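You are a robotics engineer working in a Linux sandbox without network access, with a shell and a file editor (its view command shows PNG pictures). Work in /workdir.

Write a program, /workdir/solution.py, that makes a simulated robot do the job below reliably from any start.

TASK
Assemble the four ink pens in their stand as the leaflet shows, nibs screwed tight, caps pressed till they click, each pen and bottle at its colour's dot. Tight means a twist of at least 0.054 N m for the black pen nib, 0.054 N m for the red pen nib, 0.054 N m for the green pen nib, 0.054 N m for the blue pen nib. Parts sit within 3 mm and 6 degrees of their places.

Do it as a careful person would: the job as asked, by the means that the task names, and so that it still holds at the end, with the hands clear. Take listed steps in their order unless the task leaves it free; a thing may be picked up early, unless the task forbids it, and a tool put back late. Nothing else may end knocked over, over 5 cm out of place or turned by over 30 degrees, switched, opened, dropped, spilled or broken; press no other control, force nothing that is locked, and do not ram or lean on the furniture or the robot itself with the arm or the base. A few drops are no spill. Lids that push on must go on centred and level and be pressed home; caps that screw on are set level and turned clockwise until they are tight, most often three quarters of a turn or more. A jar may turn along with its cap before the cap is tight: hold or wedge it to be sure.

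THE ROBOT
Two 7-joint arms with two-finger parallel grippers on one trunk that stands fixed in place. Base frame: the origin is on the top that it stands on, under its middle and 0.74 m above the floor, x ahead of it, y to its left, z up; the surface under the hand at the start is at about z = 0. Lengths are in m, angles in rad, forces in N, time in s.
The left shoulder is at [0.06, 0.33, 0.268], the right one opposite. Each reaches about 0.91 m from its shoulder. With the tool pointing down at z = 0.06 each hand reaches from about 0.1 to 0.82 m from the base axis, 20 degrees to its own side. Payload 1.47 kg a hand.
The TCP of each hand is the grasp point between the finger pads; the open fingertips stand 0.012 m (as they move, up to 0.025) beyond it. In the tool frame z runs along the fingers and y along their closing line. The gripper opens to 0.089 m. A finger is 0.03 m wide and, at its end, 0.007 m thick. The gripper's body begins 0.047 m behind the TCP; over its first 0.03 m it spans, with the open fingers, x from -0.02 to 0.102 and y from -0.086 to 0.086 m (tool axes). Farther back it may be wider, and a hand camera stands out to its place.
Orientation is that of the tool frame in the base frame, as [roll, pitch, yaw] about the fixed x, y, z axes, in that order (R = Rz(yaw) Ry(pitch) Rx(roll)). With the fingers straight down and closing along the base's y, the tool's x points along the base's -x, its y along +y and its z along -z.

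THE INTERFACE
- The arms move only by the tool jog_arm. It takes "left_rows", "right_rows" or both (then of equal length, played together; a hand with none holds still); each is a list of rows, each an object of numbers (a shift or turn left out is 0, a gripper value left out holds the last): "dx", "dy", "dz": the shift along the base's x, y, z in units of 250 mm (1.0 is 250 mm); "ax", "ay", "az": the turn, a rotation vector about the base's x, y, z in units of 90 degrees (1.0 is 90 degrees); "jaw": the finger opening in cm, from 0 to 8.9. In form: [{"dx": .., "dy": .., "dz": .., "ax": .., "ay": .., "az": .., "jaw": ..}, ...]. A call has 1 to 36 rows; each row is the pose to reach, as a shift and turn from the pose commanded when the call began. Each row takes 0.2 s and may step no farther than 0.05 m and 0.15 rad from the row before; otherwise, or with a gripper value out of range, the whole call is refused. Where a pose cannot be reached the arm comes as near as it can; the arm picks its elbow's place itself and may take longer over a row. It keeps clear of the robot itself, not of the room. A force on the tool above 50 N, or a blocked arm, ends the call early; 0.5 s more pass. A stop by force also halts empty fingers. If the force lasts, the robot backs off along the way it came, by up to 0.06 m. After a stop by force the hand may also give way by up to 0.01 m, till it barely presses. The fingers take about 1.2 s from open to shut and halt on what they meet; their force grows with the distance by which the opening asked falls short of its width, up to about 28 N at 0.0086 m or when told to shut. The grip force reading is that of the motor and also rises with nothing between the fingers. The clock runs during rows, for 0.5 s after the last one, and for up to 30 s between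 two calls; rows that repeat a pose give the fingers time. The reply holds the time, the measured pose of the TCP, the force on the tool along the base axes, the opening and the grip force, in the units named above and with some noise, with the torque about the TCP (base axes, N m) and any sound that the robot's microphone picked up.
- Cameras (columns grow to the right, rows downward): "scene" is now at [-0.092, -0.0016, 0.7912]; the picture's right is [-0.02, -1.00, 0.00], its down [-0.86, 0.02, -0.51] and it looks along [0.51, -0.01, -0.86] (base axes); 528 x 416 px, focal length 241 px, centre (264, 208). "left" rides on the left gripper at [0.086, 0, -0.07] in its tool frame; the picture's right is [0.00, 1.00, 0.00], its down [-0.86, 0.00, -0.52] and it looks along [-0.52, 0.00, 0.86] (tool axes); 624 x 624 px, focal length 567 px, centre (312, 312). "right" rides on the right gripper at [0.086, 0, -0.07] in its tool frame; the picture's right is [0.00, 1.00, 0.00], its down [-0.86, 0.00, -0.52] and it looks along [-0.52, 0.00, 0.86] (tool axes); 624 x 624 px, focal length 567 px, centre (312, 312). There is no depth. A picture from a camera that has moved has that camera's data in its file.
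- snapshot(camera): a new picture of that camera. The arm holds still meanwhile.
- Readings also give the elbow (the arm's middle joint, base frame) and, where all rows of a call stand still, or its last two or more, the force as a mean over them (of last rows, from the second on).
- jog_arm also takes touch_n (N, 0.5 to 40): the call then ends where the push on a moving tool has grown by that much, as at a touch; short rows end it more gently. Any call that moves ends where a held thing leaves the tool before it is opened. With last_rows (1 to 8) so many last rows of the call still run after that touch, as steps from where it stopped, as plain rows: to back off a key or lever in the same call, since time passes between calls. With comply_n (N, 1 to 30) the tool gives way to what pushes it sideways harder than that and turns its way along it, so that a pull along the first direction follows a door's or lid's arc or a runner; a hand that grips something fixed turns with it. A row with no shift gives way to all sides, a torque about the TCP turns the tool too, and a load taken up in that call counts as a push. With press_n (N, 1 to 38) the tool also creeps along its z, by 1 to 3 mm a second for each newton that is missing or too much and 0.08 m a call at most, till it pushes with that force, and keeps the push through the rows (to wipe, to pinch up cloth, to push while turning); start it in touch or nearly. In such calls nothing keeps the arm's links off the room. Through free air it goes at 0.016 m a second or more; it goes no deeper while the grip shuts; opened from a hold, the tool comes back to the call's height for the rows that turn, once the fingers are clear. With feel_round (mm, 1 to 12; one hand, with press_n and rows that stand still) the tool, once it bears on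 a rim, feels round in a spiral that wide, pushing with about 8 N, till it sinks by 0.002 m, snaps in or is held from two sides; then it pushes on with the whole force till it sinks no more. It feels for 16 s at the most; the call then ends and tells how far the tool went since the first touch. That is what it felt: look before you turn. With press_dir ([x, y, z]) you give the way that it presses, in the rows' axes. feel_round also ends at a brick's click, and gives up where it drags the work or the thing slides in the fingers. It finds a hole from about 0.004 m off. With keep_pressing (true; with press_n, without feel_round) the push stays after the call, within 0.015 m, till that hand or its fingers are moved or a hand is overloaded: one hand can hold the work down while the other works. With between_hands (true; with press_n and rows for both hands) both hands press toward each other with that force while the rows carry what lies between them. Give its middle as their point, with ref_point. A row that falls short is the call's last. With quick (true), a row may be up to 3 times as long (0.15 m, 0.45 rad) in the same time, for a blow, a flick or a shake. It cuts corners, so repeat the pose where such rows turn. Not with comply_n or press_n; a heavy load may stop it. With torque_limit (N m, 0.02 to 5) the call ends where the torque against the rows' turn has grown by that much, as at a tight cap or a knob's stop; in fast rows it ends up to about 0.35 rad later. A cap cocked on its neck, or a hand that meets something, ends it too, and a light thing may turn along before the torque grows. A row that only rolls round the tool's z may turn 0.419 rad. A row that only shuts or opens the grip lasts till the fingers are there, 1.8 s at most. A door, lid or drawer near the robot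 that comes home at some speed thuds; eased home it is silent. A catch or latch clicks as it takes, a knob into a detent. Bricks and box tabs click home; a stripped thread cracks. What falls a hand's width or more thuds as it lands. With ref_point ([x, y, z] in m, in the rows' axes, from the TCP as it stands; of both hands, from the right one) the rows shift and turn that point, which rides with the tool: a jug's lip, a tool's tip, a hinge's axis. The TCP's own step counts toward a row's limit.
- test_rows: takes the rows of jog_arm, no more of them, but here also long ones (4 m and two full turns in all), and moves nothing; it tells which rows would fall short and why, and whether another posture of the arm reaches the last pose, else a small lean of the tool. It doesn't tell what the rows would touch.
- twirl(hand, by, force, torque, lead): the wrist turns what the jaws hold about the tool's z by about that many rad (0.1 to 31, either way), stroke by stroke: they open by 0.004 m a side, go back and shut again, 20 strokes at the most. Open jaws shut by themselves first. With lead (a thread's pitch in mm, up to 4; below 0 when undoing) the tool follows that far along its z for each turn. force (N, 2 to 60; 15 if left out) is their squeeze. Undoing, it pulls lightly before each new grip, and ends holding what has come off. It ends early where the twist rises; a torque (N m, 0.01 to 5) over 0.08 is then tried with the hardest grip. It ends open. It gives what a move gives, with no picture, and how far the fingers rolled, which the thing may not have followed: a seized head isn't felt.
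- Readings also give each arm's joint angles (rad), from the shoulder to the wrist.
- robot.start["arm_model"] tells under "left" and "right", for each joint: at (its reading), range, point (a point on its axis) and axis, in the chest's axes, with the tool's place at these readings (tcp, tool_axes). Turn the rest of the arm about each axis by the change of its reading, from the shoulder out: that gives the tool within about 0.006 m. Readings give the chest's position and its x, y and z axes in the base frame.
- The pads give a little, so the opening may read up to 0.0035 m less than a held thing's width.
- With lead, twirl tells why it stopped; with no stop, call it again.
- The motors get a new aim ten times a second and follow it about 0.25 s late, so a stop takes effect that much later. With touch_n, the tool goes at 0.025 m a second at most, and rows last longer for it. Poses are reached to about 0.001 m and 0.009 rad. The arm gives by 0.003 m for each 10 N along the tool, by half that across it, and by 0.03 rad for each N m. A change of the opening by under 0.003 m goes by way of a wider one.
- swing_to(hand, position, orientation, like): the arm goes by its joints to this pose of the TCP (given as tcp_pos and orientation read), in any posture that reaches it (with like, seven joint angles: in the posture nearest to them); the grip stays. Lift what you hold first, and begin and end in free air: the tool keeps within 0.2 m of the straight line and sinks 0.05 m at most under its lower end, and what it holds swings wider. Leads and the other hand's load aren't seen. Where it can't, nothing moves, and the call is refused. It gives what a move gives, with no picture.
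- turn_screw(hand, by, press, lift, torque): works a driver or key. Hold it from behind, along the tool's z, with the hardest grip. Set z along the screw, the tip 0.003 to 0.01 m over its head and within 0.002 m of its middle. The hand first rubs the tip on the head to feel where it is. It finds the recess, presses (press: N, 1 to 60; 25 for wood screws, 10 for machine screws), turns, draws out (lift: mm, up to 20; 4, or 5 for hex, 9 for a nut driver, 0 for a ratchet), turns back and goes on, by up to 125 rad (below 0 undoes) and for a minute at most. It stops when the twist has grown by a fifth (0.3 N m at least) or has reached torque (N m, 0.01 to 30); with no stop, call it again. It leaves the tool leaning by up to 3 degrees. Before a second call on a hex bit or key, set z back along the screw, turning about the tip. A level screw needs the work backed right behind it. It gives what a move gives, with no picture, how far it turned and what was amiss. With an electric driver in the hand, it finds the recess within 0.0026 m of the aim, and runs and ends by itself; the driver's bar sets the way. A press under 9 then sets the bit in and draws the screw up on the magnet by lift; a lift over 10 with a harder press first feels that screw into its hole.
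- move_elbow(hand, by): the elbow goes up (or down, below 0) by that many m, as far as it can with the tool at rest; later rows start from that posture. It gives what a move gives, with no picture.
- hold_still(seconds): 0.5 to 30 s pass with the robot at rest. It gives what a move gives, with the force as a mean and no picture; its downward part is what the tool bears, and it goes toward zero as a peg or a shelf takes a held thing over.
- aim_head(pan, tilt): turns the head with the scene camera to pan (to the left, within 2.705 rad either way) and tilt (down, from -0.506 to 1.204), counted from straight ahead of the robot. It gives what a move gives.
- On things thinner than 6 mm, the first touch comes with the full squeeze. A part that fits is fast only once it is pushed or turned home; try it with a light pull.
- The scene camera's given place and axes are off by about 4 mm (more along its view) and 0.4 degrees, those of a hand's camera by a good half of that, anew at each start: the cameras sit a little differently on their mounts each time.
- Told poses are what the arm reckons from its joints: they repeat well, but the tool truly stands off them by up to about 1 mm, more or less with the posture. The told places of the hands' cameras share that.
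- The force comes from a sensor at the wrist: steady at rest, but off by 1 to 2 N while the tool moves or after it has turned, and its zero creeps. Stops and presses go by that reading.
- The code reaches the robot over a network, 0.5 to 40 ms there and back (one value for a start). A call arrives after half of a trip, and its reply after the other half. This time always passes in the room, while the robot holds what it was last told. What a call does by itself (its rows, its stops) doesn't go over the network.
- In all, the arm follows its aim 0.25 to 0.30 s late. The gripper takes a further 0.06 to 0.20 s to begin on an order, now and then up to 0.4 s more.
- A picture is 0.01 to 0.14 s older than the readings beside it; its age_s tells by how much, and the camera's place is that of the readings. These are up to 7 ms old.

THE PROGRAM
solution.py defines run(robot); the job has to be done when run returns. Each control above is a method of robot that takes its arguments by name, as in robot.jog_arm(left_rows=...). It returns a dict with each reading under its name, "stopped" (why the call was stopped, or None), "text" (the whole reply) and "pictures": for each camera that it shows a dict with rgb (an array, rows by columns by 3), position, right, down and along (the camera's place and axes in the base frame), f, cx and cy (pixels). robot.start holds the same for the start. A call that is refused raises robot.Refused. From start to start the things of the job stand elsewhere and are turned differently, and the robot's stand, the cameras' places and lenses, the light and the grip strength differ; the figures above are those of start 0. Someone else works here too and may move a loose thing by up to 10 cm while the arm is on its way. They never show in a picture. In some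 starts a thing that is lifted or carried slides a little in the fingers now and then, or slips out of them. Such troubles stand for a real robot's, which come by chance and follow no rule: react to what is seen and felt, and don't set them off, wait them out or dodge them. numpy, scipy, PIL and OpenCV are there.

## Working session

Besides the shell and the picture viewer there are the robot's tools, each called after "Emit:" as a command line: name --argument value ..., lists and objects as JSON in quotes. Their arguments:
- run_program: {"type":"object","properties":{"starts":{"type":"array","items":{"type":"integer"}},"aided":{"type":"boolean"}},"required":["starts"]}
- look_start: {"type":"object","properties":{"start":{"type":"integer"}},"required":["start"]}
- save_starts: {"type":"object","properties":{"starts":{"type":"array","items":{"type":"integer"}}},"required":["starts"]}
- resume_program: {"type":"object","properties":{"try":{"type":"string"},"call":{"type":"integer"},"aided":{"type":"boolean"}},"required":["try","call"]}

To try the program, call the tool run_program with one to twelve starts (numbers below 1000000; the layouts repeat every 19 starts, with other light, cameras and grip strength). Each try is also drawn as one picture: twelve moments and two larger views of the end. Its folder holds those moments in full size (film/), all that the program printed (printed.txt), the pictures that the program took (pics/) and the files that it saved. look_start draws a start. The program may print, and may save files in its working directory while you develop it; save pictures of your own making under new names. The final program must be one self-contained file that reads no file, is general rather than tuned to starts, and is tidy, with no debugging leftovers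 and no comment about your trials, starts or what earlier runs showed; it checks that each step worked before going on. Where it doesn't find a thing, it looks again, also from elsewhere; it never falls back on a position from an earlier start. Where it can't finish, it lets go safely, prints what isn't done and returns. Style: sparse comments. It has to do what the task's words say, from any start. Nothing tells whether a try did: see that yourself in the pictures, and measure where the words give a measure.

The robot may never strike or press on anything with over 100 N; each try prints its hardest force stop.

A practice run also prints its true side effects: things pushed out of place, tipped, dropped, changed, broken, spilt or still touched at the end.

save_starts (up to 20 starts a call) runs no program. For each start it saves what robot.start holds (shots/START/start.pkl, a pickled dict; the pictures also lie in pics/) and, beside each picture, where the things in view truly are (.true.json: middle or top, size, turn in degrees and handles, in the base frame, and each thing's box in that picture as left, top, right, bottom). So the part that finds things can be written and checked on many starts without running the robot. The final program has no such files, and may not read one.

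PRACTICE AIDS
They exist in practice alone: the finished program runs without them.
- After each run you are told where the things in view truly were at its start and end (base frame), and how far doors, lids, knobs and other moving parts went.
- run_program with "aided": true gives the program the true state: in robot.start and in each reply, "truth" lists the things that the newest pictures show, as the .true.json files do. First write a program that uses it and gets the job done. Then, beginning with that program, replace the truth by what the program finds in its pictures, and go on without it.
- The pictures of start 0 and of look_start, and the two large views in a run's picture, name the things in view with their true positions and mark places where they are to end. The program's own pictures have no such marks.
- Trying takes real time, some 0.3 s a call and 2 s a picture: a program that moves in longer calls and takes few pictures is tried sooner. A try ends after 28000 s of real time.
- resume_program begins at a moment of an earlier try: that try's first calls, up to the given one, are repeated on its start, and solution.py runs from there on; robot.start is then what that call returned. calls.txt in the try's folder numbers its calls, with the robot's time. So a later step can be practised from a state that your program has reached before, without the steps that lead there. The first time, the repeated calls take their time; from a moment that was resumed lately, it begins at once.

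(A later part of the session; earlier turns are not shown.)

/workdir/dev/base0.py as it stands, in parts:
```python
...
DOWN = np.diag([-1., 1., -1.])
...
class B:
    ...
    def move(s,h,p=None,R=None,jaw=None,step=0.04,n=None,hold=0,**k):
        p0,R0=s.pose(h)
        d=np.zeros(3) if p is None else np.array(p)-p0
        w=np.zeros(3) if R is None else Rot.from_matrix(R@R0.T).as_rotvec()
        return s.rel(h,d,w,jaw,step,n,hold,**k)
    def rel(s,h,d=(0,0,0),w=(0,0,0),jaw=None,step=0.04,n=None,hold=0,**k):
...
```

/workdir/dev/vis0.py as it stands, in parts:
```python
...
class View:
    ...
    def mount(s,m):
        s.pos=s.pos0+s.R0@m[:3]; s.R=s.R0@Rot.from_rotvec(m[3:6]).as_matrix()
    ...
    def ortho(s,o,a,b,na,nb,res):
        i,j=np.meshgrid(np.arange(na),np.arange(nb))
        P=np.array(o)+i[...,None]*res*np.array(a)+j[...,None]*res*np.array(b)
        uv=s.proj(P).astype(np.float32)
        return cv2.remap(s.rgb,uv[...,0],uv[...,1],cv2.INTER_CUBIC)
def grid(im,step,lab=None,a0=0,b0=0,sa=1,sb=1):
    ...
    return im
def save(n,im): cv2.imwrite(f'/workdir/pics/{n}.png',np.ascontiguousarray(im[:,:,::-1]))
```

View /workdir/pics/a.png

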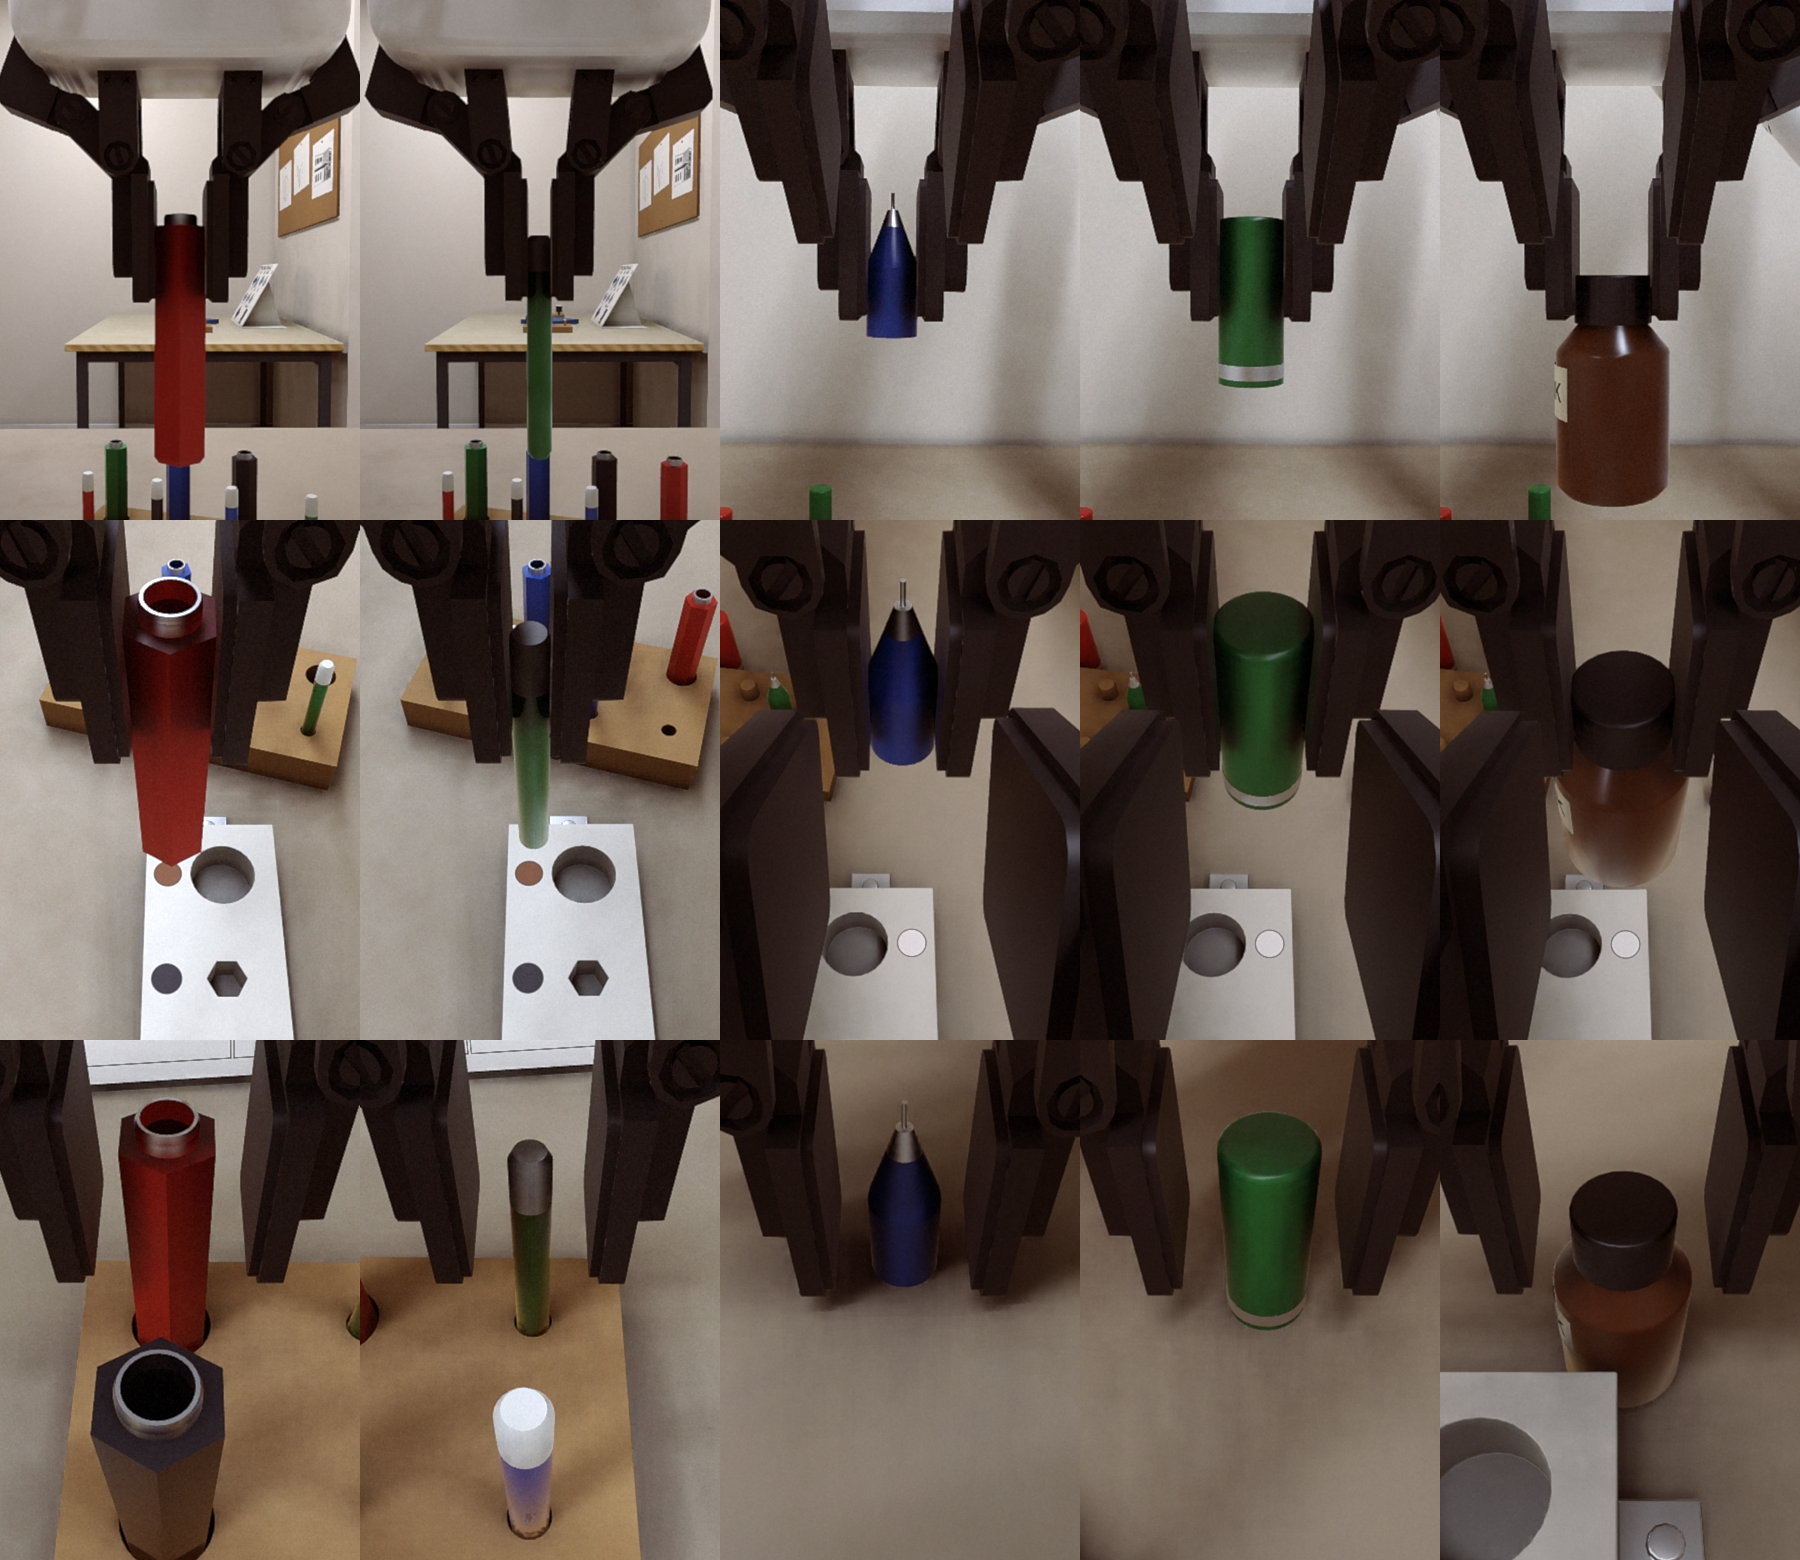

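```bash
cd /workdir/dev; cat >> vis0.py <<'E'
import pickle
def pview(f):
    p,last=pickle.load(open(f,'rb'))
    s=View.__new__(View); s.name=f; s.rgb=p['rgb']; s.pos0=np.array(p['position'])
    s.R0=Rot.from_matrix(np.array([p['right'],p['down'],p['along']]).T).as_matrix(); s.f=p['f']; s.c=np.array([p['cx'],p['cy']])-0.5
    s.pos=s.pos0;s.R=s.R0;s.k=0; s.hand='left' if f.endswith('left.pkl') else 'right'; s.last=last
    s.img=cv2.GaussianBlur(s.rgb.astype(np.float32),(0,0),0.8)
    return s
E
cat > t4.py <<'E'
from vis0 import *
x=np.load('cal0.npy'); off=x[:3]-x[4:7]
out=[]
for t,h,o,zb in(('barrel','left','right',0.0805),('cart','left','right',0.0805),('nib','right','left',0.0305),('cap','right','left',.0445),('bottle','right','left',.0765)):
    v=pview(f'/workdir/runs/005_start0/{t}_held_{o}.pkl'); v.mount(x[18:24] if o=='left' else x[24:30])
    G=np.array(v.last[h+'_tcp_pos'])+(off if o=='left' else -off)
    im=v.ortho(G+[0.02,0,-zb+0.09],[-1,0,0],[0,0,-1],400,950,0.0001)
    im=(255*(im/255.)**0.6).astype(np.uint8)
    out.append(grid(im,50,5,-20,90,1,-1))
save('a',np.hstack(out))
E
python3 t4.py; cd ..
cat dev/base0.py - > solution.py <<'E'
def run(robot):
    b=B(robot); L=[]
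    h='left'
    b.move(h,[0.30,0.08,0.12],DOWN,hold=2)
    c=np.zeros(3)
    def st(d,**k):
        nonlocal c
        c=c+d; r=b.rel(h,np.array(d)/1000,**k); L.append((c.copy(),r))
    for i in range(3): st([0,0,0])
    for ax in range(2):
        for s in [1]*10+[-1]*10:
            st(np.eye(3)[ax]*0.25*s)
    for i in range(6): st([0,0,-2])
    for i in range(3): st([0,0,0],hold=5)
    for i in range(4): st([0,0,20]); st([0,0,-20])
    for i in range(4): st([0,0,20]); st([0,0,-20],n=10)
    pickle.dump(L,open('L.pkl','wb'))
E
```

```text
(no output)
```

Emit:
run_program --starts '[0]'

```text
start 0: the program ran to its end; ended at 64 s after 69 calls; force stops 0; side effects: none; picture: runs/006_start0/film.png
truly, at the start (base frame, m): black pen barrel middle [0.33, 0.325, 0.048], turned -106.0 degrees; black ink cartridge middle [0.266, 0.29, 0.044], turned -106.0 degrees; red pen barrel middle [0.38, 0.31, 0.048], turned -106.0 degrees; red ink cartridge middle [0.216, 0.305, 0.044], turned -106.0 degrees; green pen barrel middle [0.231, 0.354, 0.048], turned -106.0 degrees; green ink cartridge middle [0.366, 0.26, 0.044], turned -106.0 degrees; blue pen barrel middle [0.281, 0.34, 0.048], turned -106.0 degrees; blue ink cartridge middle [0.316, 0.275, 0.044], turned -106.0 degrees; sepia ink bottle middle [0.355, -0.149, 0.032], turned 148.0 degrees; pen cleaner bottle middle [0.398, 0.048, 0.032], turned 14.0 degrees; black pen nib middle [0.505, -0.3, 0.033], turned -33.0 degrees; black pen cap middle [0.291, -0.314, 0.01], turned 82.0 degrees; red pen nib middle [0.449, -0.266, 0.033], turned -98.0 degrees; red pen cap middle [0.414, -0.35, 0.024], turned 29.0 degrees; green pen nib middle [0.364, -0.288, 0.033], turned -177.0 degrees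; green pen cap middle [0.344, -0.398, 0.024], turned -158.0 degrees
truly, at the end (base frame, m): black pen barrel middle [0.33, 0.325, 0.048], turned -106.0 degrees; black ink cartridge middle [0.266, 0.29, 0.044], turned -106.0 degrees; red pen barrel middle [0.38, 0.31, 0.048], turned -106.0 degrees; red ink cartridge middle [0.216, 0.305, 0.044], turned -106.0 degrees; green pen barrel middle [0.231, 0.354, 0.048], turned -106.0 degrees; green ink cartridge middle [0.366, 0.26, 0.044], turned -106.0 degrees; blue pen barrel middle [0.281, 0.34, 0.048], turned -106.0 degrees; blue ink cartridge middle [0.316, 0.275, 0.044], turned -106.0 degrees; sepia ink bottle middle [0.355, -0.149, 0.032], turned 148.0 degrees; pen cleaner bottle middle [0.398, 0.048, 0.032], turned 14.0 degrees; black pen nib middle [0.505, -0.3, 0.033], turned -33.0 degrees; black pen cap middle [0.291, -0.314, 0.01], turned 82.0 degrees; red pen nib middle [0.449, -0.266, 0.033], turned -98.0 degrees; red pen cap middle [0.414, -0.35, 0.024], turned 29.0 degrees; green pen nib middle [0.364, -0.288, 0.033], turned -177.0 degrees; green pen cap middle [0.344, -0.398, 0.024], turned -158.0 degrees
```

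```bash
cd /workdir; python3 - <<'E'
import pickle,numpy as np,glob
from scipy.spatial.transform import Rotation as Rot
np.set_printoptions(precision=2,suppress=True,linewidth=200)
L=pickle.load(open(sorted(glob.glob('runs/*/L.pkl'))[-1],'rb'))
q0=np.array(L[0][1]['left_joint angles'])
for c,r in L:
    p=(np.array(r['left_tcp_pos'])-[.3,.08,.12])*1000
    w=Rot.from_matrix(Rot.from_euler('xyz',r['left_orientation']).as_matrix()@np.diag([-1,1,-1.])).as_rotvec()*1000
    print(*c,'|',*np.round(p-c,1),'|',*np.round(w).astype(int),'|',*np.round((np.array(r['left_joint angles'])-q0)*1000).astype(int))
E
```

```text
0.0 0.0 0.0 | 0.2 0.1 -0.1 | -1 0 -1 | 0 0 0 0 0 0 0
0.0 0.0 0.0 | 0.3 0.1 -0.1 | -1 0 -1 | 0 0 0 0 0 0 0
0.0 0.0 0.0 | 0.3 0.1 -0.1 | -1 0 -1 | 0 0 0 0 0 0 0
0.25 0.0 0.0 | 0.1 0.1 -0.1 | -1 0 -1 | 0 0 0 0 0 0 0
0.5 0.0 0.0 | -0.2 0.1 -0.1 | -1 0 -1 | 0 0 0 0 0 0 0
0.75 0.0 0.0 | 0.5 0.3 0.0 | -1 0 -1 | -1 3 -2 -2 2 -2 -1
1.0 0.0 0.0 | 0.2 0.2 0.1 | -1 0 -1 | 0 3 -2 -2 2 -2 -1
1.25 0.0 0.0 | -0.0 0.2 0.1 | -1 0 -1 | 0 3 -2 -2 2 -2 -1
1.5 0.0 0.0 | -0.3 0.2 0.1 | -1 0 -1 | 0 3 -2 -2 2 -2 -1
1.75 0.0 0.0 | -0.5 0.2 0.1 | -1 0 -1 | 0 3 -2 -2 2 -2 -1
2.0 0.0 0.0 | 0.2 0.4 0.0 | -1 0 -1 | -1 5 -4 -4 2 -2 -5
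2.25 0.0 0.0 | -0.2 0.3 0.0 | -1 0 -1 | -1 5 -4 -4 2 -2 -5
2.5 0.0 0.0 | -0.4 0.3 0.0 | -1 0 -1 | -1 5 -4 -4 2 -2 -5
2.25 0.0 0.0 | -0.2 0.3 0.0 | -1 0 -1 | -1 5 -4 -4 2 -2 -5
2.0 0.0 0.0 | 0.1 0.3 0.0 | -1 0 -1 | -1 5 -4 -4 2 -2 -5
1.75 0.0 0.0 | 0.3 0.3 0.0 | -1 0 -1 | -1 5 -4 -4 2 -2 -5
1.5 0.0 0.0 | -0.4 0.1 -0.1 | -1 0 -2 | -1 3 -2 -2 2 -2 -1
1.25 0.0 0.0 | -0.0 0.1 -0.1 | -1 0 -1 | -1 3 -2 -2 2 -2 -1
1.0 0.0 0.0 | 0.2 0.1 -0.1 | -1 0 -1 | -1 3 -2 -2 2 -2 -1
0.75 0.0 0.0 | 0.5 0.1 -0.1 | -1 0 -1 | -1 3 -2 -2 2 -2 -1
0.5 0.0 0.0 | 0.7 0.1 -0.1 | -1 0 -1 | -1 3 -2 -2 2 -2 -1
0.25 0.0 0.0 | -0.3 0.1 0.1 | -1 0 -2 | 0 0 0 1 0 -2 0
0.0 0.0 0.0 | 0.0 0.2 0.0 | -1 0 -1 | 0 0 0 1 0 -2 0
0.0 0.25 0.0 | 0.0 -0.1 0.0 | -1 0 -1 | -1 0 0 1 0 -2 0
0.0 0.5 0.0 | 0.0 -0.3 0.0 | -1 0 -1 | -1 0 0 1 0 -2 0
0.0 0.75 0.0 | 0.0 -0.6 0.1 | -1 0 -1 | 0 0 0 1 0 -2 0
0.0 1.0 0.0 | 0.1 0.2 -0.2 | -1 0 -1 | -1 -2 0 3 0 -2 -1
0.0 1.25 0.0 | 0.0 -0.1 -0.2 | -1 0 -1 | -1 -2 0 3 0 -2 0
0.0 1.5 0.0 | 0.0 -0.3 -0.2 | -1 0 -1 | -1 -2 0 3 0 -2 0
0.0 1.75 0.0 | 0.0 -0.6 -0.2 | -1 0 -1 | -1 -2 0 3 0 -2 0
0.0 2.0 0.0 | 0.0 -0.8 -0.2 | -1 0 -1 | -1 -2 0 3 0 -2 0
0.0 2.25 0.0 | 0.3 0.0 -0.1 | -1 0 -1 | -3 -6 -2 5 -2 -2 -1
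0.0 2.5 0.0 | 0.3 -0.2 -0.1 | -1 0 -1 | -3 -6 -2 5 -2 -2 -1
0.0 2.25 0.0 | 0.3 0.0 -0.1 | -1 0 -1 | -3 -6 -2 5 -2 -2 -1
0.0 2.0 0.0 | 0.2 0.3 -0.1 | -1 0 -1 | -3 -6 -2 5 -2 -2 -1
0.0 1.75 0.0 | 0.1 -0.6 -0.4 | -1 0 -2 | -1 -2 0 3 0 -2 -1
0.0 1.5 0.0 | 0.1 -0.3 -0.4 | -1 0 -1 | -1 -2 0 3 0 -2 -1
0.0 1.25 0.0 | 0.1 -0.1 -0.4 | -1 0 -1 | -3 -2 0 3 0 -2 -1
0.0 1.0 0.0 | 0.1 0.2 -0.4 | -1 0 -1 | -1 -2 0 3 0 -2 -1
0.0 0.75 0.0 | 0.1 0.4 -0.4 | -1 0 -1 | -3 -2 0 3 0 -2 -1
0.0 0.5 0.0 | 0.1 -0.6 -0.4 | -1 0 -2 | -1 1 2 1 2 -2 0
0.0 0.25 0.0 | 0.2 -0.2 -0.3 | -1 0 -1 | -1 1 0 1 2 -2 0
0.0 0.0 0.0 | 0.2 0.0 -0.3 | -1 0 -1 | -1 1 0 1 2 -2 0
0.0 0.0 -2.0 | 0.2 0.2 -0.7 | -1 0 -1 | -1 7 0 3 2 -9 -1
0.0 0.0 -4.0 | 0.2 0.3 -0.8 | -1 0 -1 | 0 14 0 5 4 -17 -3
0.0 0.0 -6.0 | 0.2 0.2 0.2 | -1 0 -1 | 0 15 -2 7 5 -21 -3
0.0 0.0 -8.0 | 0.1 0.0 0.2 | -1 0 -1 | 0 21 -2 8 7 -30 -5
0.0 0.0 -10.0 | 0.5 -0.1 -0.1 | -1 0 -1 | 0 28 -4 10 9 -37 -6
0.0 0.0 -12.0 | 0.4 0.0 -0.3 | -1 0 -1 | 0 35 -4 14 11 -45 -8
0.0 0.0 -12.0 | 0.5 -0.1 -0.1 | -1 0 -1 | 0 33 -4 14 11 -45 -8
0.0 0.0 -12.0 | 0.5 -0.1 -0.1 | -1 0 -1 | 0 33 -4 14 11 -45 -8
0.0 0.0 -12.0 | 0.5 -0.1 -0.1 | -1 0 -1 | 0 33 -4 14 11 -45 -8
0.0 0.0 8.0 | 0.1 -0.1 0.3 | -2 -2 -2 | -7 -21 9 -9 -2 28 4
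0.0 0.0 -12.0 | 0.1 0.5 -0.5 | -1 0 -1 | -3 33 0 15 11 -45 -8
0.0 0.0 8.0 | 0.5 -0.1 0.1 | -2 -2 -2 | -12 -20 14 -9 0 26 2
0.0 0.0 -12.0 | -0.2 0.6 0.0 | -1 0 -1 | -8 31 5 15 12 -44 -8
0.0 0.0 8.0 | 0.1 0.1 -0.4 | -2 -2 -1 | -15 -20 17 -7 2 24 0
0.0 0.0 -12.0 | -0.3 0.4 0.0 | -1 0 -1 | -12 33 10 14 14 -44 -10
0.0 0.0 8.0 | 0.0 0.2 -0.4 | -2 0 -1 | -21 -18 23 -7 4 26 -1
0.0 0.0 -12.0 | -0.1 0.5 0.0 | 2 0 -1 | -17 33 14 14 16 -44 -12
0.0 0.0 8.0 | 0.4 0.1 -0.4 | -1 -2 -2 | -24 -16 26 -9 5 26 -3
0.0 0.0 -12.0 | 0.3 -0.2 0.2 | -1 0 -1 | -21 35 19 12 19 -45 -13
0.0 0.0 8.0 | -0.5 0.2 -0.2 | -2 -2 -2 | 18 -23 -16 -7 -12 26 13
0.0 0.0 -12.0 | 0.0 0.2 -0.4 | -1 0 -2 | 21 31 -24 14 2 -45 -1
0.0 0.0 8.0 | 0.5 -0.1 0.0 | -2 -2 -1 | 13 -21 -12 -9 -9 28 9
0.0 0.0 -12.0 | 0.2 -0.2 -0.7 | -1 0 -1 | 18 35 -19 12 5 -47 -5
0.0 0.0 8.0 | -0.2 0.4 -0.7 | -2 -2 -1 | 7 -21 -7 -6 -9 24 9
0.0 0.0 -12.0 | 0.3 0.0 0.1 | -1 0 -1 | 13 33 -14 12 7 -44 -5
```

View /workdir/pics/a.png

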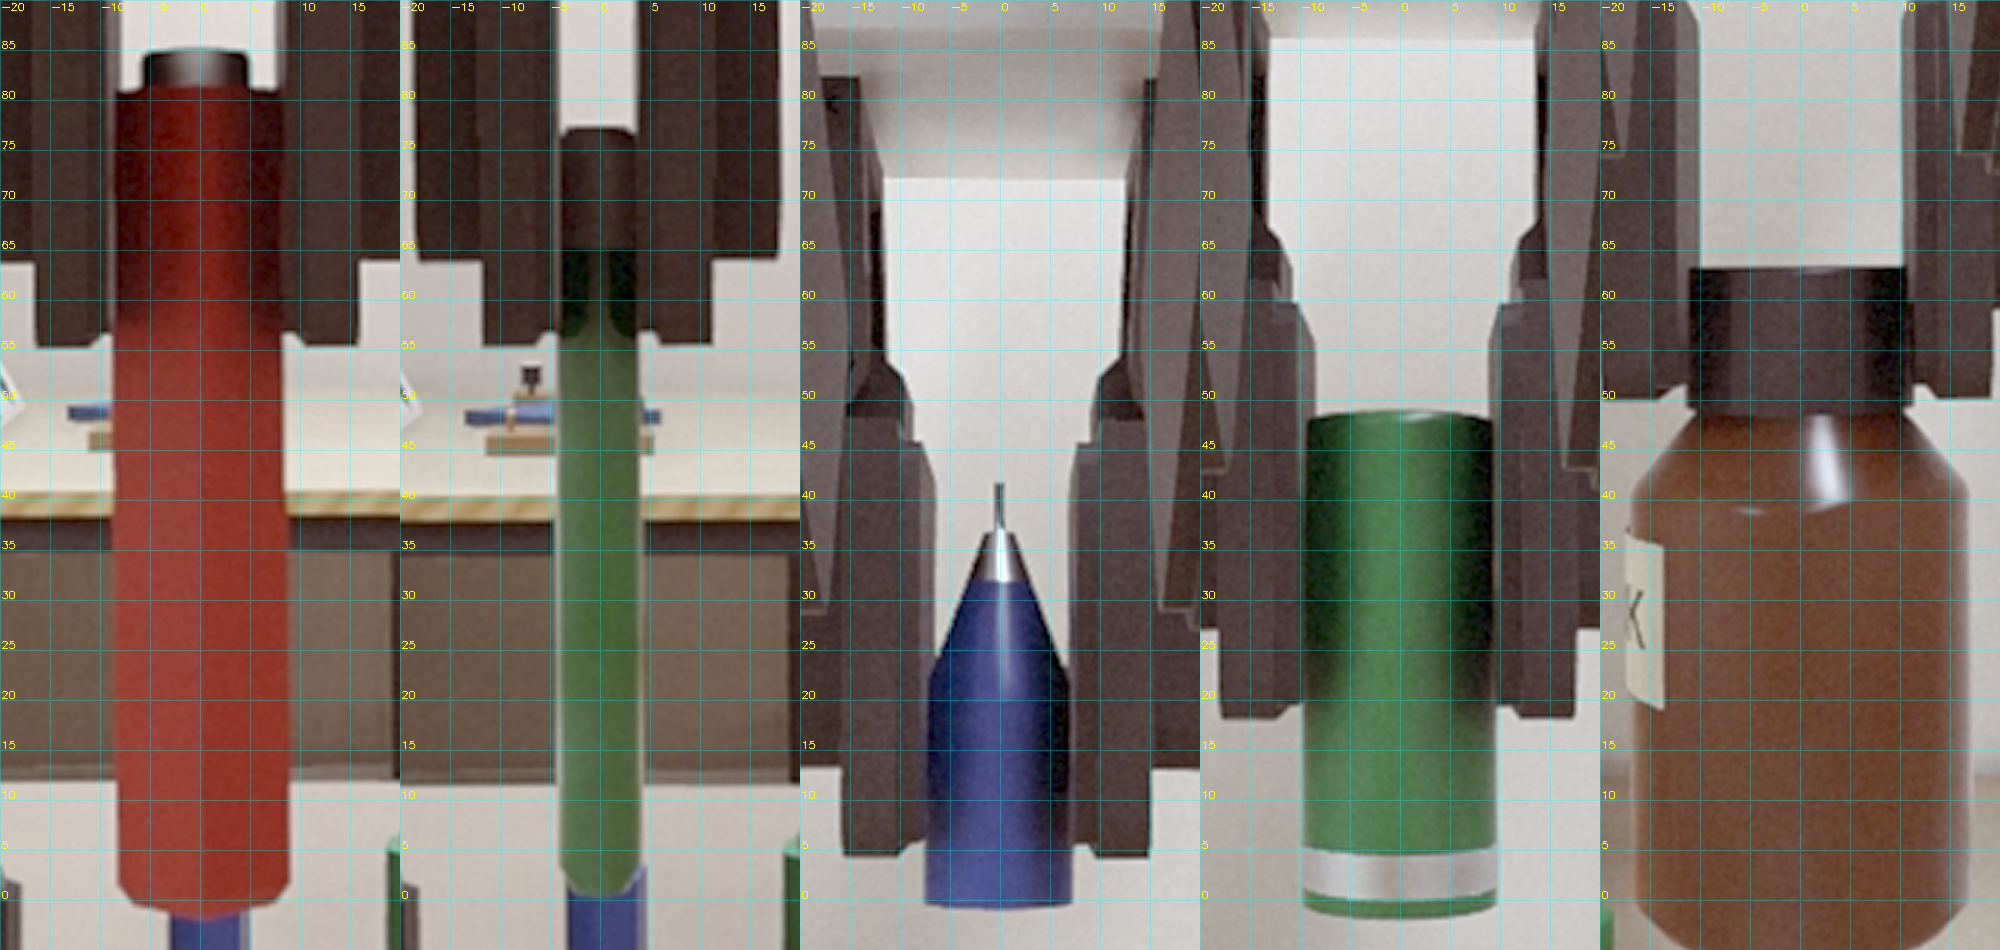

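```bash
cd /workdir; grep -h "stopped in" runs/005_start0/log.txt | head -1 | cut -c50-400
mkdir -p dev/src; cat > dev/src/00_head.py <<'E'
"""Assemble four ink pens and stow two bottles in their stand, in the leaflet's order."""
import itertools
from dataclasses import dataclass, replace

import cv2
import numpy as np
from scipy.ndimage import gaussian_filter1d, maximum_filter1d
from scipy.spatial.transform import Rotation

MM = 0.001
PI = np.pi
UP = np.array([0.0, 0.0, 1.0])
DOWN = np.diag([-1.0, 1.0, -1.0])
INKS = ("black", "red", "green", "blue")

STAND_TOP = 28 * MM
PEN_HOLES = np.array([78, 26, -26, -78]) * MM
WELLS = np.array([136, -136]) * MM
DOT_ROW = -30 * MM
RACK_TOP = 26 * MM
RACK_FLOOR = 6 * MM
BOARD_TOP = 12 * MM
HOLDER_HALF = np.array([50, 100]) * MM
HOLDER_GRID = np.array([(x, y, 0) for x in (-26, 26) for y in (-78, -26, 26, 78)]) * MM

CAMERA_AT = np.array([0.086, 0.0, -0.07])
CAMERA_LEAN = 0.5436


# ---------------------------------------------------------------- geometry

def unit(v):
    return v / np.maximum(np.linalg.norm(v, axis=-1, keepdims=True), 1e-12)


def norm(v):
    return float(np.linalg.norm(v))


def turn(vector):
    return cv2.Rodrigues(np.asarray(vector, float))[0]


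def turn_vector(matrix):
    return Rotation.from_matrix(matrix).as_rotvec()


def yawed(angle):
    return turn(UP * angle)


def heading(angle):
    return np.array([np.cos(angle), np.sin(angle), 0.0])


def bearing(v):
    return float(np.arctan2(v[1], v[0]))


def wrap(angle, period=2 * PI):
    return (angle + period / 2) % period - period / 2


def swing(a, b):
    """The shortest rotation vector that takes direction a to direction b."""
    axis = np.cross(a, b)
    return unit(axis) * np.arctan2(norm(axis), a @ b)


def circle(radius, z=0.0, count=48):
    angles = np.arange(count) * 2 * PI / count
    return np.stack([radius * np.cos(angles), radius * np.sin(angles), np.full(count, z)], 1)


@dataclass(frozen=True, eq=False)
class Pose:
    p: np.ndarray
    R: np.ndarray

    def __matmul__(self, other):
        return Pose(self.p + self.R @ other.p, self.R @ other.R)

    def __call__(self, points):
        return np.asarray(points, float) @ self.R.T + self.p

    def inverse(self):
        return Pose(-self.R.T @ self.p, self.R.T)

    def shifted(self, by):
        return Pose(self.p + by, self.R)

    def turned(self, vector, about):
        R = turn(vector)
        return Pose(about + R @ (self.p - about), R @ self.R)

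    @property
    def axis(self):
        return self.R[:, 2]

    @property
    def yaw(self):
        return bearing(self.R[:, 0])


def level(x, y, z, yaw=0.0):
    return Pose(np.array([x, y, z], float), yawed(yaw))


E
cat > dev/src/10_shapes.py <<'E'
# ---------------------------------------------------------------- shapes

class Shape:
    """A part as a stack of convex pieces: (paint, [(height, radius), ...], corners), in mm."""

    def __init__(self, width, *pieces):
        self.width = width * MM
        self.paints = [paint for paint, _, _ in pieces]
        self.corners = [np.vstack([circle(r * MM, z * MM, n) for z, r in rings]) for _, rings, n in pieces]
        self.spans = [(rings[0][0] * MM, rings[-1][0] * MM) for _, rings, _ in pieces]
        self.profile = np.array([ring for _, rings, _ in pieces if len(rings) > 1 for ring in rings]) * MM
        self.length, self.radius = self.profile.max(0)

    def hulls(self, picture, pose):
        """Each piece's paint and outline (on the part and in the picture), the nearest first."""
        eye = pose.inverse()(picture.pose.p)[2]
        order = np.argsort([max(low - eye, eye - high) for low, high in self.spans])
        found = []
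        for i in order:
            pixels = picture.project(pose(self.corners[i]))
            ring = cv2.convexHull(pixels.astype(np.float32), returnPoints=False)[:, 0]
            found.append((self.paints[i], self.corners[i][ring], pixels[ring]))
        return found

    def edges(self, picture, pose):
        """Points of the part on its visible edges, with their outward normals in the picture."""
        points, normals, nearer = [], [], []
        for _, corners, pixels in self.hulls(picture, pose):
            sides = np.roll(pixels, -1, 0) - pixels
            lengths = np.linalg.norm(sides, axis=1)
            outward = unit(sides)[:, ::-1] * [1, -1]
            ends = np.cumsum(lengths)
            count = int(np.clip(ends[-1] / 4, 6, 90))
            along = (np.arange(count) + 0.5) * ends[-1] / count
            side = np.searchsorted(ends, along)
            share = (1 - (ends[side] - along) / np.maximum(lengths[side], 1e-9))[:, None]
            spots = corners[side] * (1 - share) + np.roll(corners, -1, 0)[side] * share
            at = picture.project(pose(spots))
            shown = np.ones(count, bool)
            for other, out in nearer:
                shown &= ((at[:, None] - other) * out).sum(-1).max(1) > 0.4
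            nearer.append((pixels, outward))
            points.append(spots[shown])
            normals.append(outward[side][shown])
        return np.vstack(points), np.vstack(normals)


class FlatShape:
    """Edges drawn on a plane, given as closed polygons."""

    def __init__(self, polygons, spacing):
        points, tangents = [], []
        for polygon in polygons:
            for a, b in zip(polygon, np.roll(polygon, -1, 0)):
                count = int(np.clip(round(norm(b - a) / spacing), 1, 24))
                for share in np.arange(1, count + 1) / (count + 1):
                    points.append(a + share * (b - a))
                    tangents.append(unit(b - a))
        self.points, self.tangents = np.array(points), np.array(tangents)

    def edges(self, picture, pose):
        step = picture.project(pose(self.points + 1e-4 * self.tangents)) - picture.project(pose(self.points))
        return self.points, unit(step)[:, ::-1] * [1, -1]


def rectangle(x0, x1, y0, y1):
    return np.array([[x0, y0, 0], [x1, y0, 0], [x1, y1, 0], [x0, y1, 0]], float)


SHAPES = {
    "barrel": Shape(17, ("ink", [(0, 8.1), (2, 9.81), (80, 9.81)], 6), ("ink", [(80.01, 9.81)], 6),
                    ("metal", [(80.02, 5.4), (84, 5.4)], 32), ("bore", [(84.01, 4.65)], 32)),
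    "cartridge": Shape(8.5, ("ink", [(0, 2.6), (3, 4.25), (64, 4.25)], 24),
                       ("white", [(64, 4.25), (74.5, 4.25), (76, 3.2)], 24)),
    "nib": Shape(15, ("ink", [(0, 7.5), (22, 7.5), (32.5, 2.9)], 32), ("metal", [(32.5, 2.9), (37, 1.3)], 16),
                 ("metal", [(37, 0.5), (42, 0.5)], 6)),
    "cap": Shape(19.6, ("ink", [(0, 9.8), (1.5, 9.8)], 32), ("metal", [(1.5, 9.9), (6.5, 9.9)], 32),
                 ("ink", [(6.5, 9.8), (47, 9.8), (48, 9.2)], 32)),
    "bottle": Shape(22, ("ink", [(0, 15), (2, 17), (42, 17), (50, 10)], 40),
                    ("black", [(50, 11), (63, 11), (64, 10.4)], 32)),
}

STAND_OUTLINE = rectangle(-42, 30, -168, 168) * MM
STAND_HOLES = ([circle(10.39 * MM, 0, 6) + [0, y, 0] for y in PEN_HOLES]
               + [circle(17.85 * MM, 0, 32) + [0, y, 0] for y in WELLS])
STAND_DOTS = [circle(8.0 * MM, 0.45 * MM, 20) + [DOT_ROW, y, 0] for y in PEN_HOLES]
STAND = FlatShape([STAND_OUTLINE] + STAND_HOLES + STAND_DOTS, 3.4 * MM)
HOLDER_OUTLINE = rectangle(-HOLDER_HALF[0], HOLDER_HALF[0], -HOLDER_HALF[1], HOLDER_HALF[1])
HOLDER = FlatShape([HOLDER_OUTLINE], 5 * MM)


@dataclass(frozen=True, eq=False)
class Part:
    """A part whose pose has its origin at the foot and its z along the part."""
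    kind: str
    colour: str
    pose: Pose

    @property
    def shape(self):
        return SHAPES[self.kind]

    @property
    def key(self):
        return self.kind, self.colour

    @property
    def upright(self):
        return self.pose.axis[2] > 0.95

    @property
    def middle(self):
        return self.at(self.shape.length / 2)

    def at(self, height):
        return self.pose.p + self.pose.axis * height

    def placed(self, pose):
        return replace(self, pose=pose)


def fingertip(opening):
    """How far the fingertips stand beyond the TCP."""
    return float(np.interp(opening / MM, [0, 12, 25, 40, 60, 75, 89], [23.7, 24.5, 24.5, 23.5, 20.5, 17, 12])) * MM


def finger_boxes(opening):
    """Boxes round both fingers and their links, as (low, high) corners in the tool's frame."""
    half, tip = opening / 2 / MM, fingertip(opening) / MM
    one = [((-15.7, half, tip - 41), (15.7, half + 7, tip)),
           ((-9, half + 7, tip - 41), (9, half + 14, tip - 5)),
           ((-15, half + 2, -48), (15, half + 19, tip - 39)),
           ((-8, half + 19, -48), (8, half + 34, tip - 47)),
           ((-8, half + 34, -80), (8, min(half + 50, 86), tip - 57))]
    other = [((a[0], -b[1], a[2]), (b[0], -a[1], b[2])) for a, b in one]
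    return np.array(one + other) * MM


BODY_BOXES = np.array([((-27, -51, -85), (27, 51, -46)), ((-38, -51, -170), (38, 51, -85)),
                       ((68, -16, -99), (104, 16, -63)), ((30, -8, -126), (80, 8, -84)),
                       ((-57, -19, -120), (-28, 19, -77))]) * MM


def box_corners(box):
    return np.array(list(itertools.product(*np.transpose(box))))


E
cat > dev/src/20_picture.py <<'E'
# ---------------------------------------------------------------- pictures

def ramp(value, zero, one):
    return np.clip((value - zero) / (one - zero), 0, 1)


def fill(canvas, pixels, value):
    cv2.fillConvexPoly(canvas, np.round(np.clip(pixels, -9000, 9000) * 16).astype(np.int32), value, shift=4)


def sample(image, pixels, outside=0.0):
    pixels = np.asarray(pixels, np.float32)
    flat = pixels.reshape(-1, pixels.shape[-2], 2)
    values = cv2.remap(image, flat, None, cv2.INTER_LINEAR, borderMode=cv2.BORDER_CONSTANT,
                       borderValue=(outside,) * 3)
    return values.reshape(pixels.shape[:-1] + image.shape[2:])


class Picture:
    """A camera's picture with its pose (x right, y down, z along the view)."""

    def __init__(self, data, arm=None):
        axes = np.array([data["right"], data["down"], data["along"]], float).T
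        self.told = Pose(np.array(data["position"], float), Rotation.from_matrix(axes).as_matrix())
        self.focal = data["f"]
        self.centre = np.array([data["cx"], data["cy"]]) - 0.5
        self.image = cv2.GaussianBlur(np.asarray(data["rgb"], np.float32), (0, 0), 0.8)
        self.pose = self.told
        self.white = np.ones(3)
        self.clear = np.ones(self.image.shape[:2], np.float32)
        self.paints = None
        if arm:
            self.tool, self.opening = arm.told, arm.opening
            self.correct(arm)

    def correct(self, arm):
        """Applies the arm's calibration and masks its fingers."""
        self.pose = (self.told @ arm.mount).shifted(arm.offset)
        self.white, self.paints = arm.white, None
        self.clear[:] = 1
        tool = self.tool.shifted(arm.offset)
        for box in finger_boxes(self.opening):
            pixels = self.project(tool(box_corners(box))).astype(np.float32)
            fill(self.clear, cv2.convexHull(pixels)[:, 0], 0)
        margin = 9 if arm.calibrated else 41
        self.clear = cv2.erode(self.clear, np.ones((margin, margin), np.uint8))

    def project(self, points):
        seen = (np.asarray(points) - self.pose.p) @ self.pose.R
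        return self.centre + self.focal * seen[..., :2] / np.maximum(seen[..., 2:], 0.01)

    def on_plane(self, pixels, z):
        flat = (np.asarray(pixels, float) - self.centre) / self.focal
        rays = np.concatenate([flat, np.ones(flat.shape[:-1] + (1,))], -1) @ self.pose.R.T
        return self.pose.p + rays * (z - self.pose.p[2]) / np.minimum(rays[..., 2:], -0.02)

    def shows(self, points):
        return sample(self.clear, self.project(np.atleast_2d(points))) > 0.99

    def scale(self, point):
        """Pixels to the metre at this point."""
        return self.focal / max((point - self.pose.p) @ self.pose.axis, 0.01)

    def paint(self, name):
        """How much each pixel looks like this paint, from 0 to 1."""
        if self.paints is None:
            self.paints = paint_maps(self.image / self.white.astype(np.float32), self.clear > 0)
        return self.paints[name]


def edge_profiles(picture, pixels, normals, reach):
    """The edge strength along each normal, in half pixels from -reach to reach."""
    steps = np.arange(-reach - 1, reach + 1.01, 0.5)
    across = pixels[:, None] + steps[:, None] * normals[:, None]
    sideways = normals[:, None, ::-1] * [1, -1]
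    colours = sum(sample(picture.image, across + k * sideways) for k in (-1.2, 0, 1.2)) / 3
    slope = np.linalg.norm(colours[:, 4:] - colours[:, :-4], axis=-1)
    brightness = gaussian_filter1d(colours.mean(-1), 24, axis=1)[:, 2:-2]
    clear = sample(picture.clear, across) > 0.99
    return slope / (brightness + 30) * (clear[:, 4:] & clear[:, :-4])


def nearest_peaks(profiles, reach, expected, spread):
    """For each profile the place (pixels) and the weight of the likeliest edge near the expected one."""
    a, b, c = profiles[:, :-2], profiles[:, 1:-1], profiles[:, 2:]
    places = np.arange(1, profiles.shape[1] - 1) / 2 - reach + 0.25 * (a - c) / np.minimum(a - 2 * b + c, -1e-6)
    weights = ramp(b, 0.03, 0.16) * ((b >= a) & (b > c) & (a > 0) & (c > 0))
    weights *= b / np.maximum(maximum_filter1d(b, 13, axis=1), 1e-6)
    best = (weights * np.exp(-0.5 * np.minimum(((places - expected[:, None]) / spread) ** 2, 50))).argmax(1)
    rows = np.arange(len(best))
    return np.where(weights[rows, best] > 0, places[rows, best], expected), weights[rows, best]


def fit_edges(shape, pictures, place, spread, reaches=(14, 5, 3), hide=(), noise=1.5):
    """Fits place(x, picture), a pose of the shape, to the pictures' edges.

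    x starts at zero and is expected within `spread`. Returns x and the share of the edges that was found.
    """
    spread = np.asarray(spread, float)
    x = np.zeros(len(spread))
    random = np.random.default_rng(0)
    support = 0.0
    for reach in reaches:
        slopes, profiles = [], []
        for picture in pictures:
            pose = place(x * spread, picture)
            points, normals = shape.edges(picture, pose)
            shown = picture.shows(pose(points)) & ~hidden(picture, pose(points), hide)
            if shown.sum() < 6:
                continue
            points, normals = points[shown], normals[shown]
            pixels = picture.project(pose(points))
            moved = [picture.project(place((x + step) * spread, picture)(points)) for step in 1e-3 * np.eye(len(x))]
            slopes.append(((np.array(moved) - pixels) * normals).sum(-1).T / 1e-3)
            profiles.append(edge_profiles(picture, pixels, normals, reach))
        if not slopes:
            return x * spread, 0.0
        slopes, profiles = np.vstack(slopes), np.vstack(profiles)
        step = coarse_step(slopes, profiles, reach, x, random) if reach > 6 else np.zeros(len(x))
        for width in (2.0, 1.5, 1.0, 0.7, 0.7):
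            found, weights = nearest_peaks(profiles, reach, slopes @ step, 1.5 * width)
            trust = weights / (1 + ((found - slopes @ step) / width) ** 2) ** 2 / noise ** 2
            weighted = slopes.T * trust
            step = np.linalg.solve(weighted @ slopes + np.eye(len(x)), weighted @ found - x)
        x = x + step
        support = float(np.mean(ramp(weights, 0, 0.4) * (np.abs(found - slopes @ step) < 1.5)))
    return x * spread, support


def coarse_step(slopes, profiles, reach, x, random):
    """A random search, narrowing by rounds, for the step that puts most edge points on edges."""
    strength = ramp(profiles, 0.03, 0.25) * profiles / np.maximum(maximum_filter1d(profiles, 13, axis=1), 1e-6)
    rows = np.arange(len(slopes))
    sizes, ways = np.linalg.eigh(slopes.T @ slopes / len(slopes))
    steps = np.zeros((1, len(x)))
    for scatter, blur in ((reach / 2, reach / 3), (reach / 4, reach / 5), (reach / 8, 2.0), (0.7, 1.2)):
        smooth = np.pad(gaussian_filter1d(strength, blur, axis=1), ((0, 0), (1, 1)))
        widths = np.minimum(scatter / np.sqrt(len(x) * np.maximum(sizes, 1e-9)), 2.4 * scatter / reach)
        tries = steps[random.integers(len(steps), size=150 * len(x))]
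        steps = np.vstack([steps, tries + random.normal(size=tries.shape) * widths @ ways.T])
        columns = np.clip(np.round(2 * (steps @ slopes.T + reach)) + 1, 0, smooth.shape[1] - 1).astype(int)
        merit = smooth[rows, columns].mean(1) - 0.003 * ((steps + x) ** 2).sum(1)
        steps = steps[np.argsort(-merit)[:12]]
    return steps[0]


def hidden(picture, points, parts):
    """Which points lie behind one of these parts."""
    behind = np.zeros(len(points), bool)
    rays = points - picture.pose.p
    ranges = np.linalg.norm(rays, axis=1)
    for part in parts:
        heights = np.linspace(0.08, 0.92, 9) * part.shape.length
        radii = np.interp(heights, *part.shape.profile.T) + 1.5 * MM
        centres = part.pose.p + np.outer(heights, part.pose.axis) - picture.pose.p
        along = unit(rays) @ centres.T
        aside = (centres ** 2).sum(1) - along ** 2
        behind |= ((aside < radii ** 2) & (along < ranges[:, None])).any(1)
    return behind


E
cat > dev/lib.py <<'E'
import glob,pickle,json,types,sys,time
for _f in sorted(glob.glob('/workdir/dev/src/[0-9]*.py')): exec(compile(open(_f).read(),_f,'exec'))
np.set_printoptions(precision=2,suppress=True,linewidth=200)
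def save(n,im): cv2.imwrite(f'/workdir/pics/{n}.png',np.ascontiguousarray(np.clip(im,0,255).astype(np.uint8)[:,:,::-1]))
def overlay(pic,items,size=400,pad=20,gamma=0.7,centre=None):
    px=[pic.project(p(s.edges(pic,p)[0])) for s,p in items]
    a=np.vstack(px if centre is None else px[:centre]);c=(a.min(0)+a.max(0))/2;h=min(np.ptp(a,axis=0).max()/2+pad,330);k=size/2/h
    M=np.array([[-k,0,size/2+k*c[0]],[0,-k,size/2+k*c[1]]])
    im=cv2.warpAffine((255*(pic.image/255)**gamma*(0.75+0.25*pic.clear[...,None])).astype(np.uint8),M,(size,size),flags=cv2.INTER_CUBIC)
    for q in np.vstack(px):
        u=M@[*q,1]
        if abs(u).max()<5000: cv2.circle(im,tuple(np.round(u*16).astype(int)),10,(255,255,0),-1,cv2.LINE_AA,4)
    return im
def label(im,t):
    im=np.ascontiguousarray(np.clip(im,0,255).astype(np.uint8))
    for i,l in enumerate(t.split('\n')): cv2.putText(im,l,(2,12+13*i),0,0.42,(0,255,255),1)
    return im
def mosaic(n,ims,cols):
    H=max(i.shape[0] for i in ims);W=max(i.shape[1] for i in ims)
    ims=[np.pad(i,((0,H-i.shape[0]),(0,W-i.shape[1]),(0,0))) for i in ims]
    while len(ims)%cols: ims.append(ims[0]*0)
    save(n,np.vstack([np.hstack(ims[i:i+cols]) for i in range(0,len(ims),cols)]))
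E
cat > dev/t5.py <<'E'
from lib import *
x=np.load('cal0.npy')
def pic(tag,h):
    d,last=pickle.load(open(f'/workdir/runs/005_start0/{tag}_{h}.pkl','rb'))
    m=x[18:24] if h=='left' else x[24:30]
    off=np.array([.3061,.0197,.028])-(x[:3] if h=='left' else x[4:7])
    arm=types.SimpleNamespace(mount=Pose(m[:3],turn(m[3:])),offset=off,white=np.ones(3),calibrated=True,opening=last[h+'_opening'],told=Pose(np.array(last[h+'_tcp_pos']),Rotation.from_euler('xyz',last[h+'_orientation']).as_matrix()))
    p=Picture(d,arm);p.T=arm.told.shifted(off);return p
ims=[]
for t,k,h,p0 in(('barrel','barrel','left',level(.38,.31,.006,np.radians(-16))),('cart','cartridge','left',level(.366,.26,.006)),('nib','nib','right',level(.21,-.224,0)),('cap','cap','right',level(.344,-.398,0)),('bottle','bottle','right',level(.355,-.149,0))):
    P=[pic(t+'_'+s,h) for s in('over','at','shut','held')];S=SHAPES[k]
    t0=time.time()
    for ps in([P[0]],[P[1]],P[:2]):
        d,s=fit_edges(S,ps,lambda d,_:p0.shifted(d),[.002,.002,.001]); print(t,len(ps),d*1000,round(s,2))
    p1=p0.shifted(d); g=P[2].T.inverse()@p1; print('  in hand',g.p*1000,time.time()-t0)
    ims+=[overlay(P[0],[(S,p1)]),overlay(P[1],[(S,p1)])]
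    for q in P[2:]:
        f=lambda d,_:q.T@g.turned([0,d[3],0],np.array([0,0,.015])).shifted(d[:3])
        d,s=fit_edges(S,[q],f,[.002,.001,.002,.05]); print('  held',(q.T.inverse()@f(d,0)).p*1000,d*1000,round(s,2))
        ims.append(overlay(q,[(S,f(d,0))]))
mosaic('a',[ims[4*j+i] for i in (0,1,3) for j in range(5)],5)
E
cd dev; python3 t5.py
```

```text
 -0.] stopped in row 11 (left hand): the force on the tool changed by as much as was asked; the commanded pose now lies on the row's line, as far along as the tool got [-0.3, -0.1, 0.9] 0.0166 28.3 31.0
barrel 1 [ 0.58  0.08 -0.07] 0.85
barrel 1 [ 0.68  0.17 -0.14] 0.79
barrel 2 [ 0.61  0.16 -0.1 ] 0.83
  in hand [ 0.   -0.13 79.94] 0.04633498191833496
  held [ 3.84 -0.61 80.02] [ 0.88 -0.49  0.15 45.52] 0.64
  held [ 0.87 -0.44 79.81] [ 0.97 -0.31 -0.13 -1.65] 0.83
cart 1 [-0.28  0.35  0.05] 0.74
cart 1 [-0.44  0.32 -0.07] 0.76
cart 2 [-0.14  0.25 -0.31] 0.76
  in hand [-0.08 -0.86 79.75] 0.025612831115722656
  held [-1.05 -1.18 79.61] [ -0.18  -0.32  -0.14 -12.14] 0.59
  held [ 1.23 -0.83 80.3 ] [ 0.57  0.03  0.55 11.57] 0.74
nib 1 [-0.19 -0.74 -0.09] 0.76
nib 1 [-0.57 -0.61  0.26] 0.85
nib 2 [-0.47 -0.65  0.11] 0.84
  in hand [ 0.1  -0.05 31.5 ] 0.02439117431640625
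  held [ 0.16  0.29 31.15] [-0.4   0.34 -0.34 27.57] 0.83
  held [-0.08 -0.33 31.37] [  0.46  -0.28  -0.11 -39.05] 0.67
cap 1 [ 0.3  -0.67 -0.27] 0.89
cap 1 [ 0.51 -1.19 -0.87] 0.92
cap 2 [ 0.36 -0.99 -0.7 ] 0.93
  in hand [ 0.26 -0.76 45.91] 0.030536413192749023
  held [-0.1   0.3  45.65] [ -0.02   1.06  -0.26 -11.04] 0.9
  held [ 0.41 -0.13 45.96] [0.05 0.63 0.05 2.95] 0.74
bottle 1 [ 1.06 -0.6   0.4 ] 0.73
bottle 1 [-1.06 -0.73  2.02] 0.72
bottle 2 [ 0.87 -0.74  0.49] 0.7
  in hand [-0.82  0.33 77.32] 0.03362131118774414
  held [-0.35  0.35 75.72] [  2.17   0.01  -1.55 -27.19] 0.84
  held [ 0.5  -0.08 75.82] [  3.02  -0.41  -1.45 -27.35] 0.85
```

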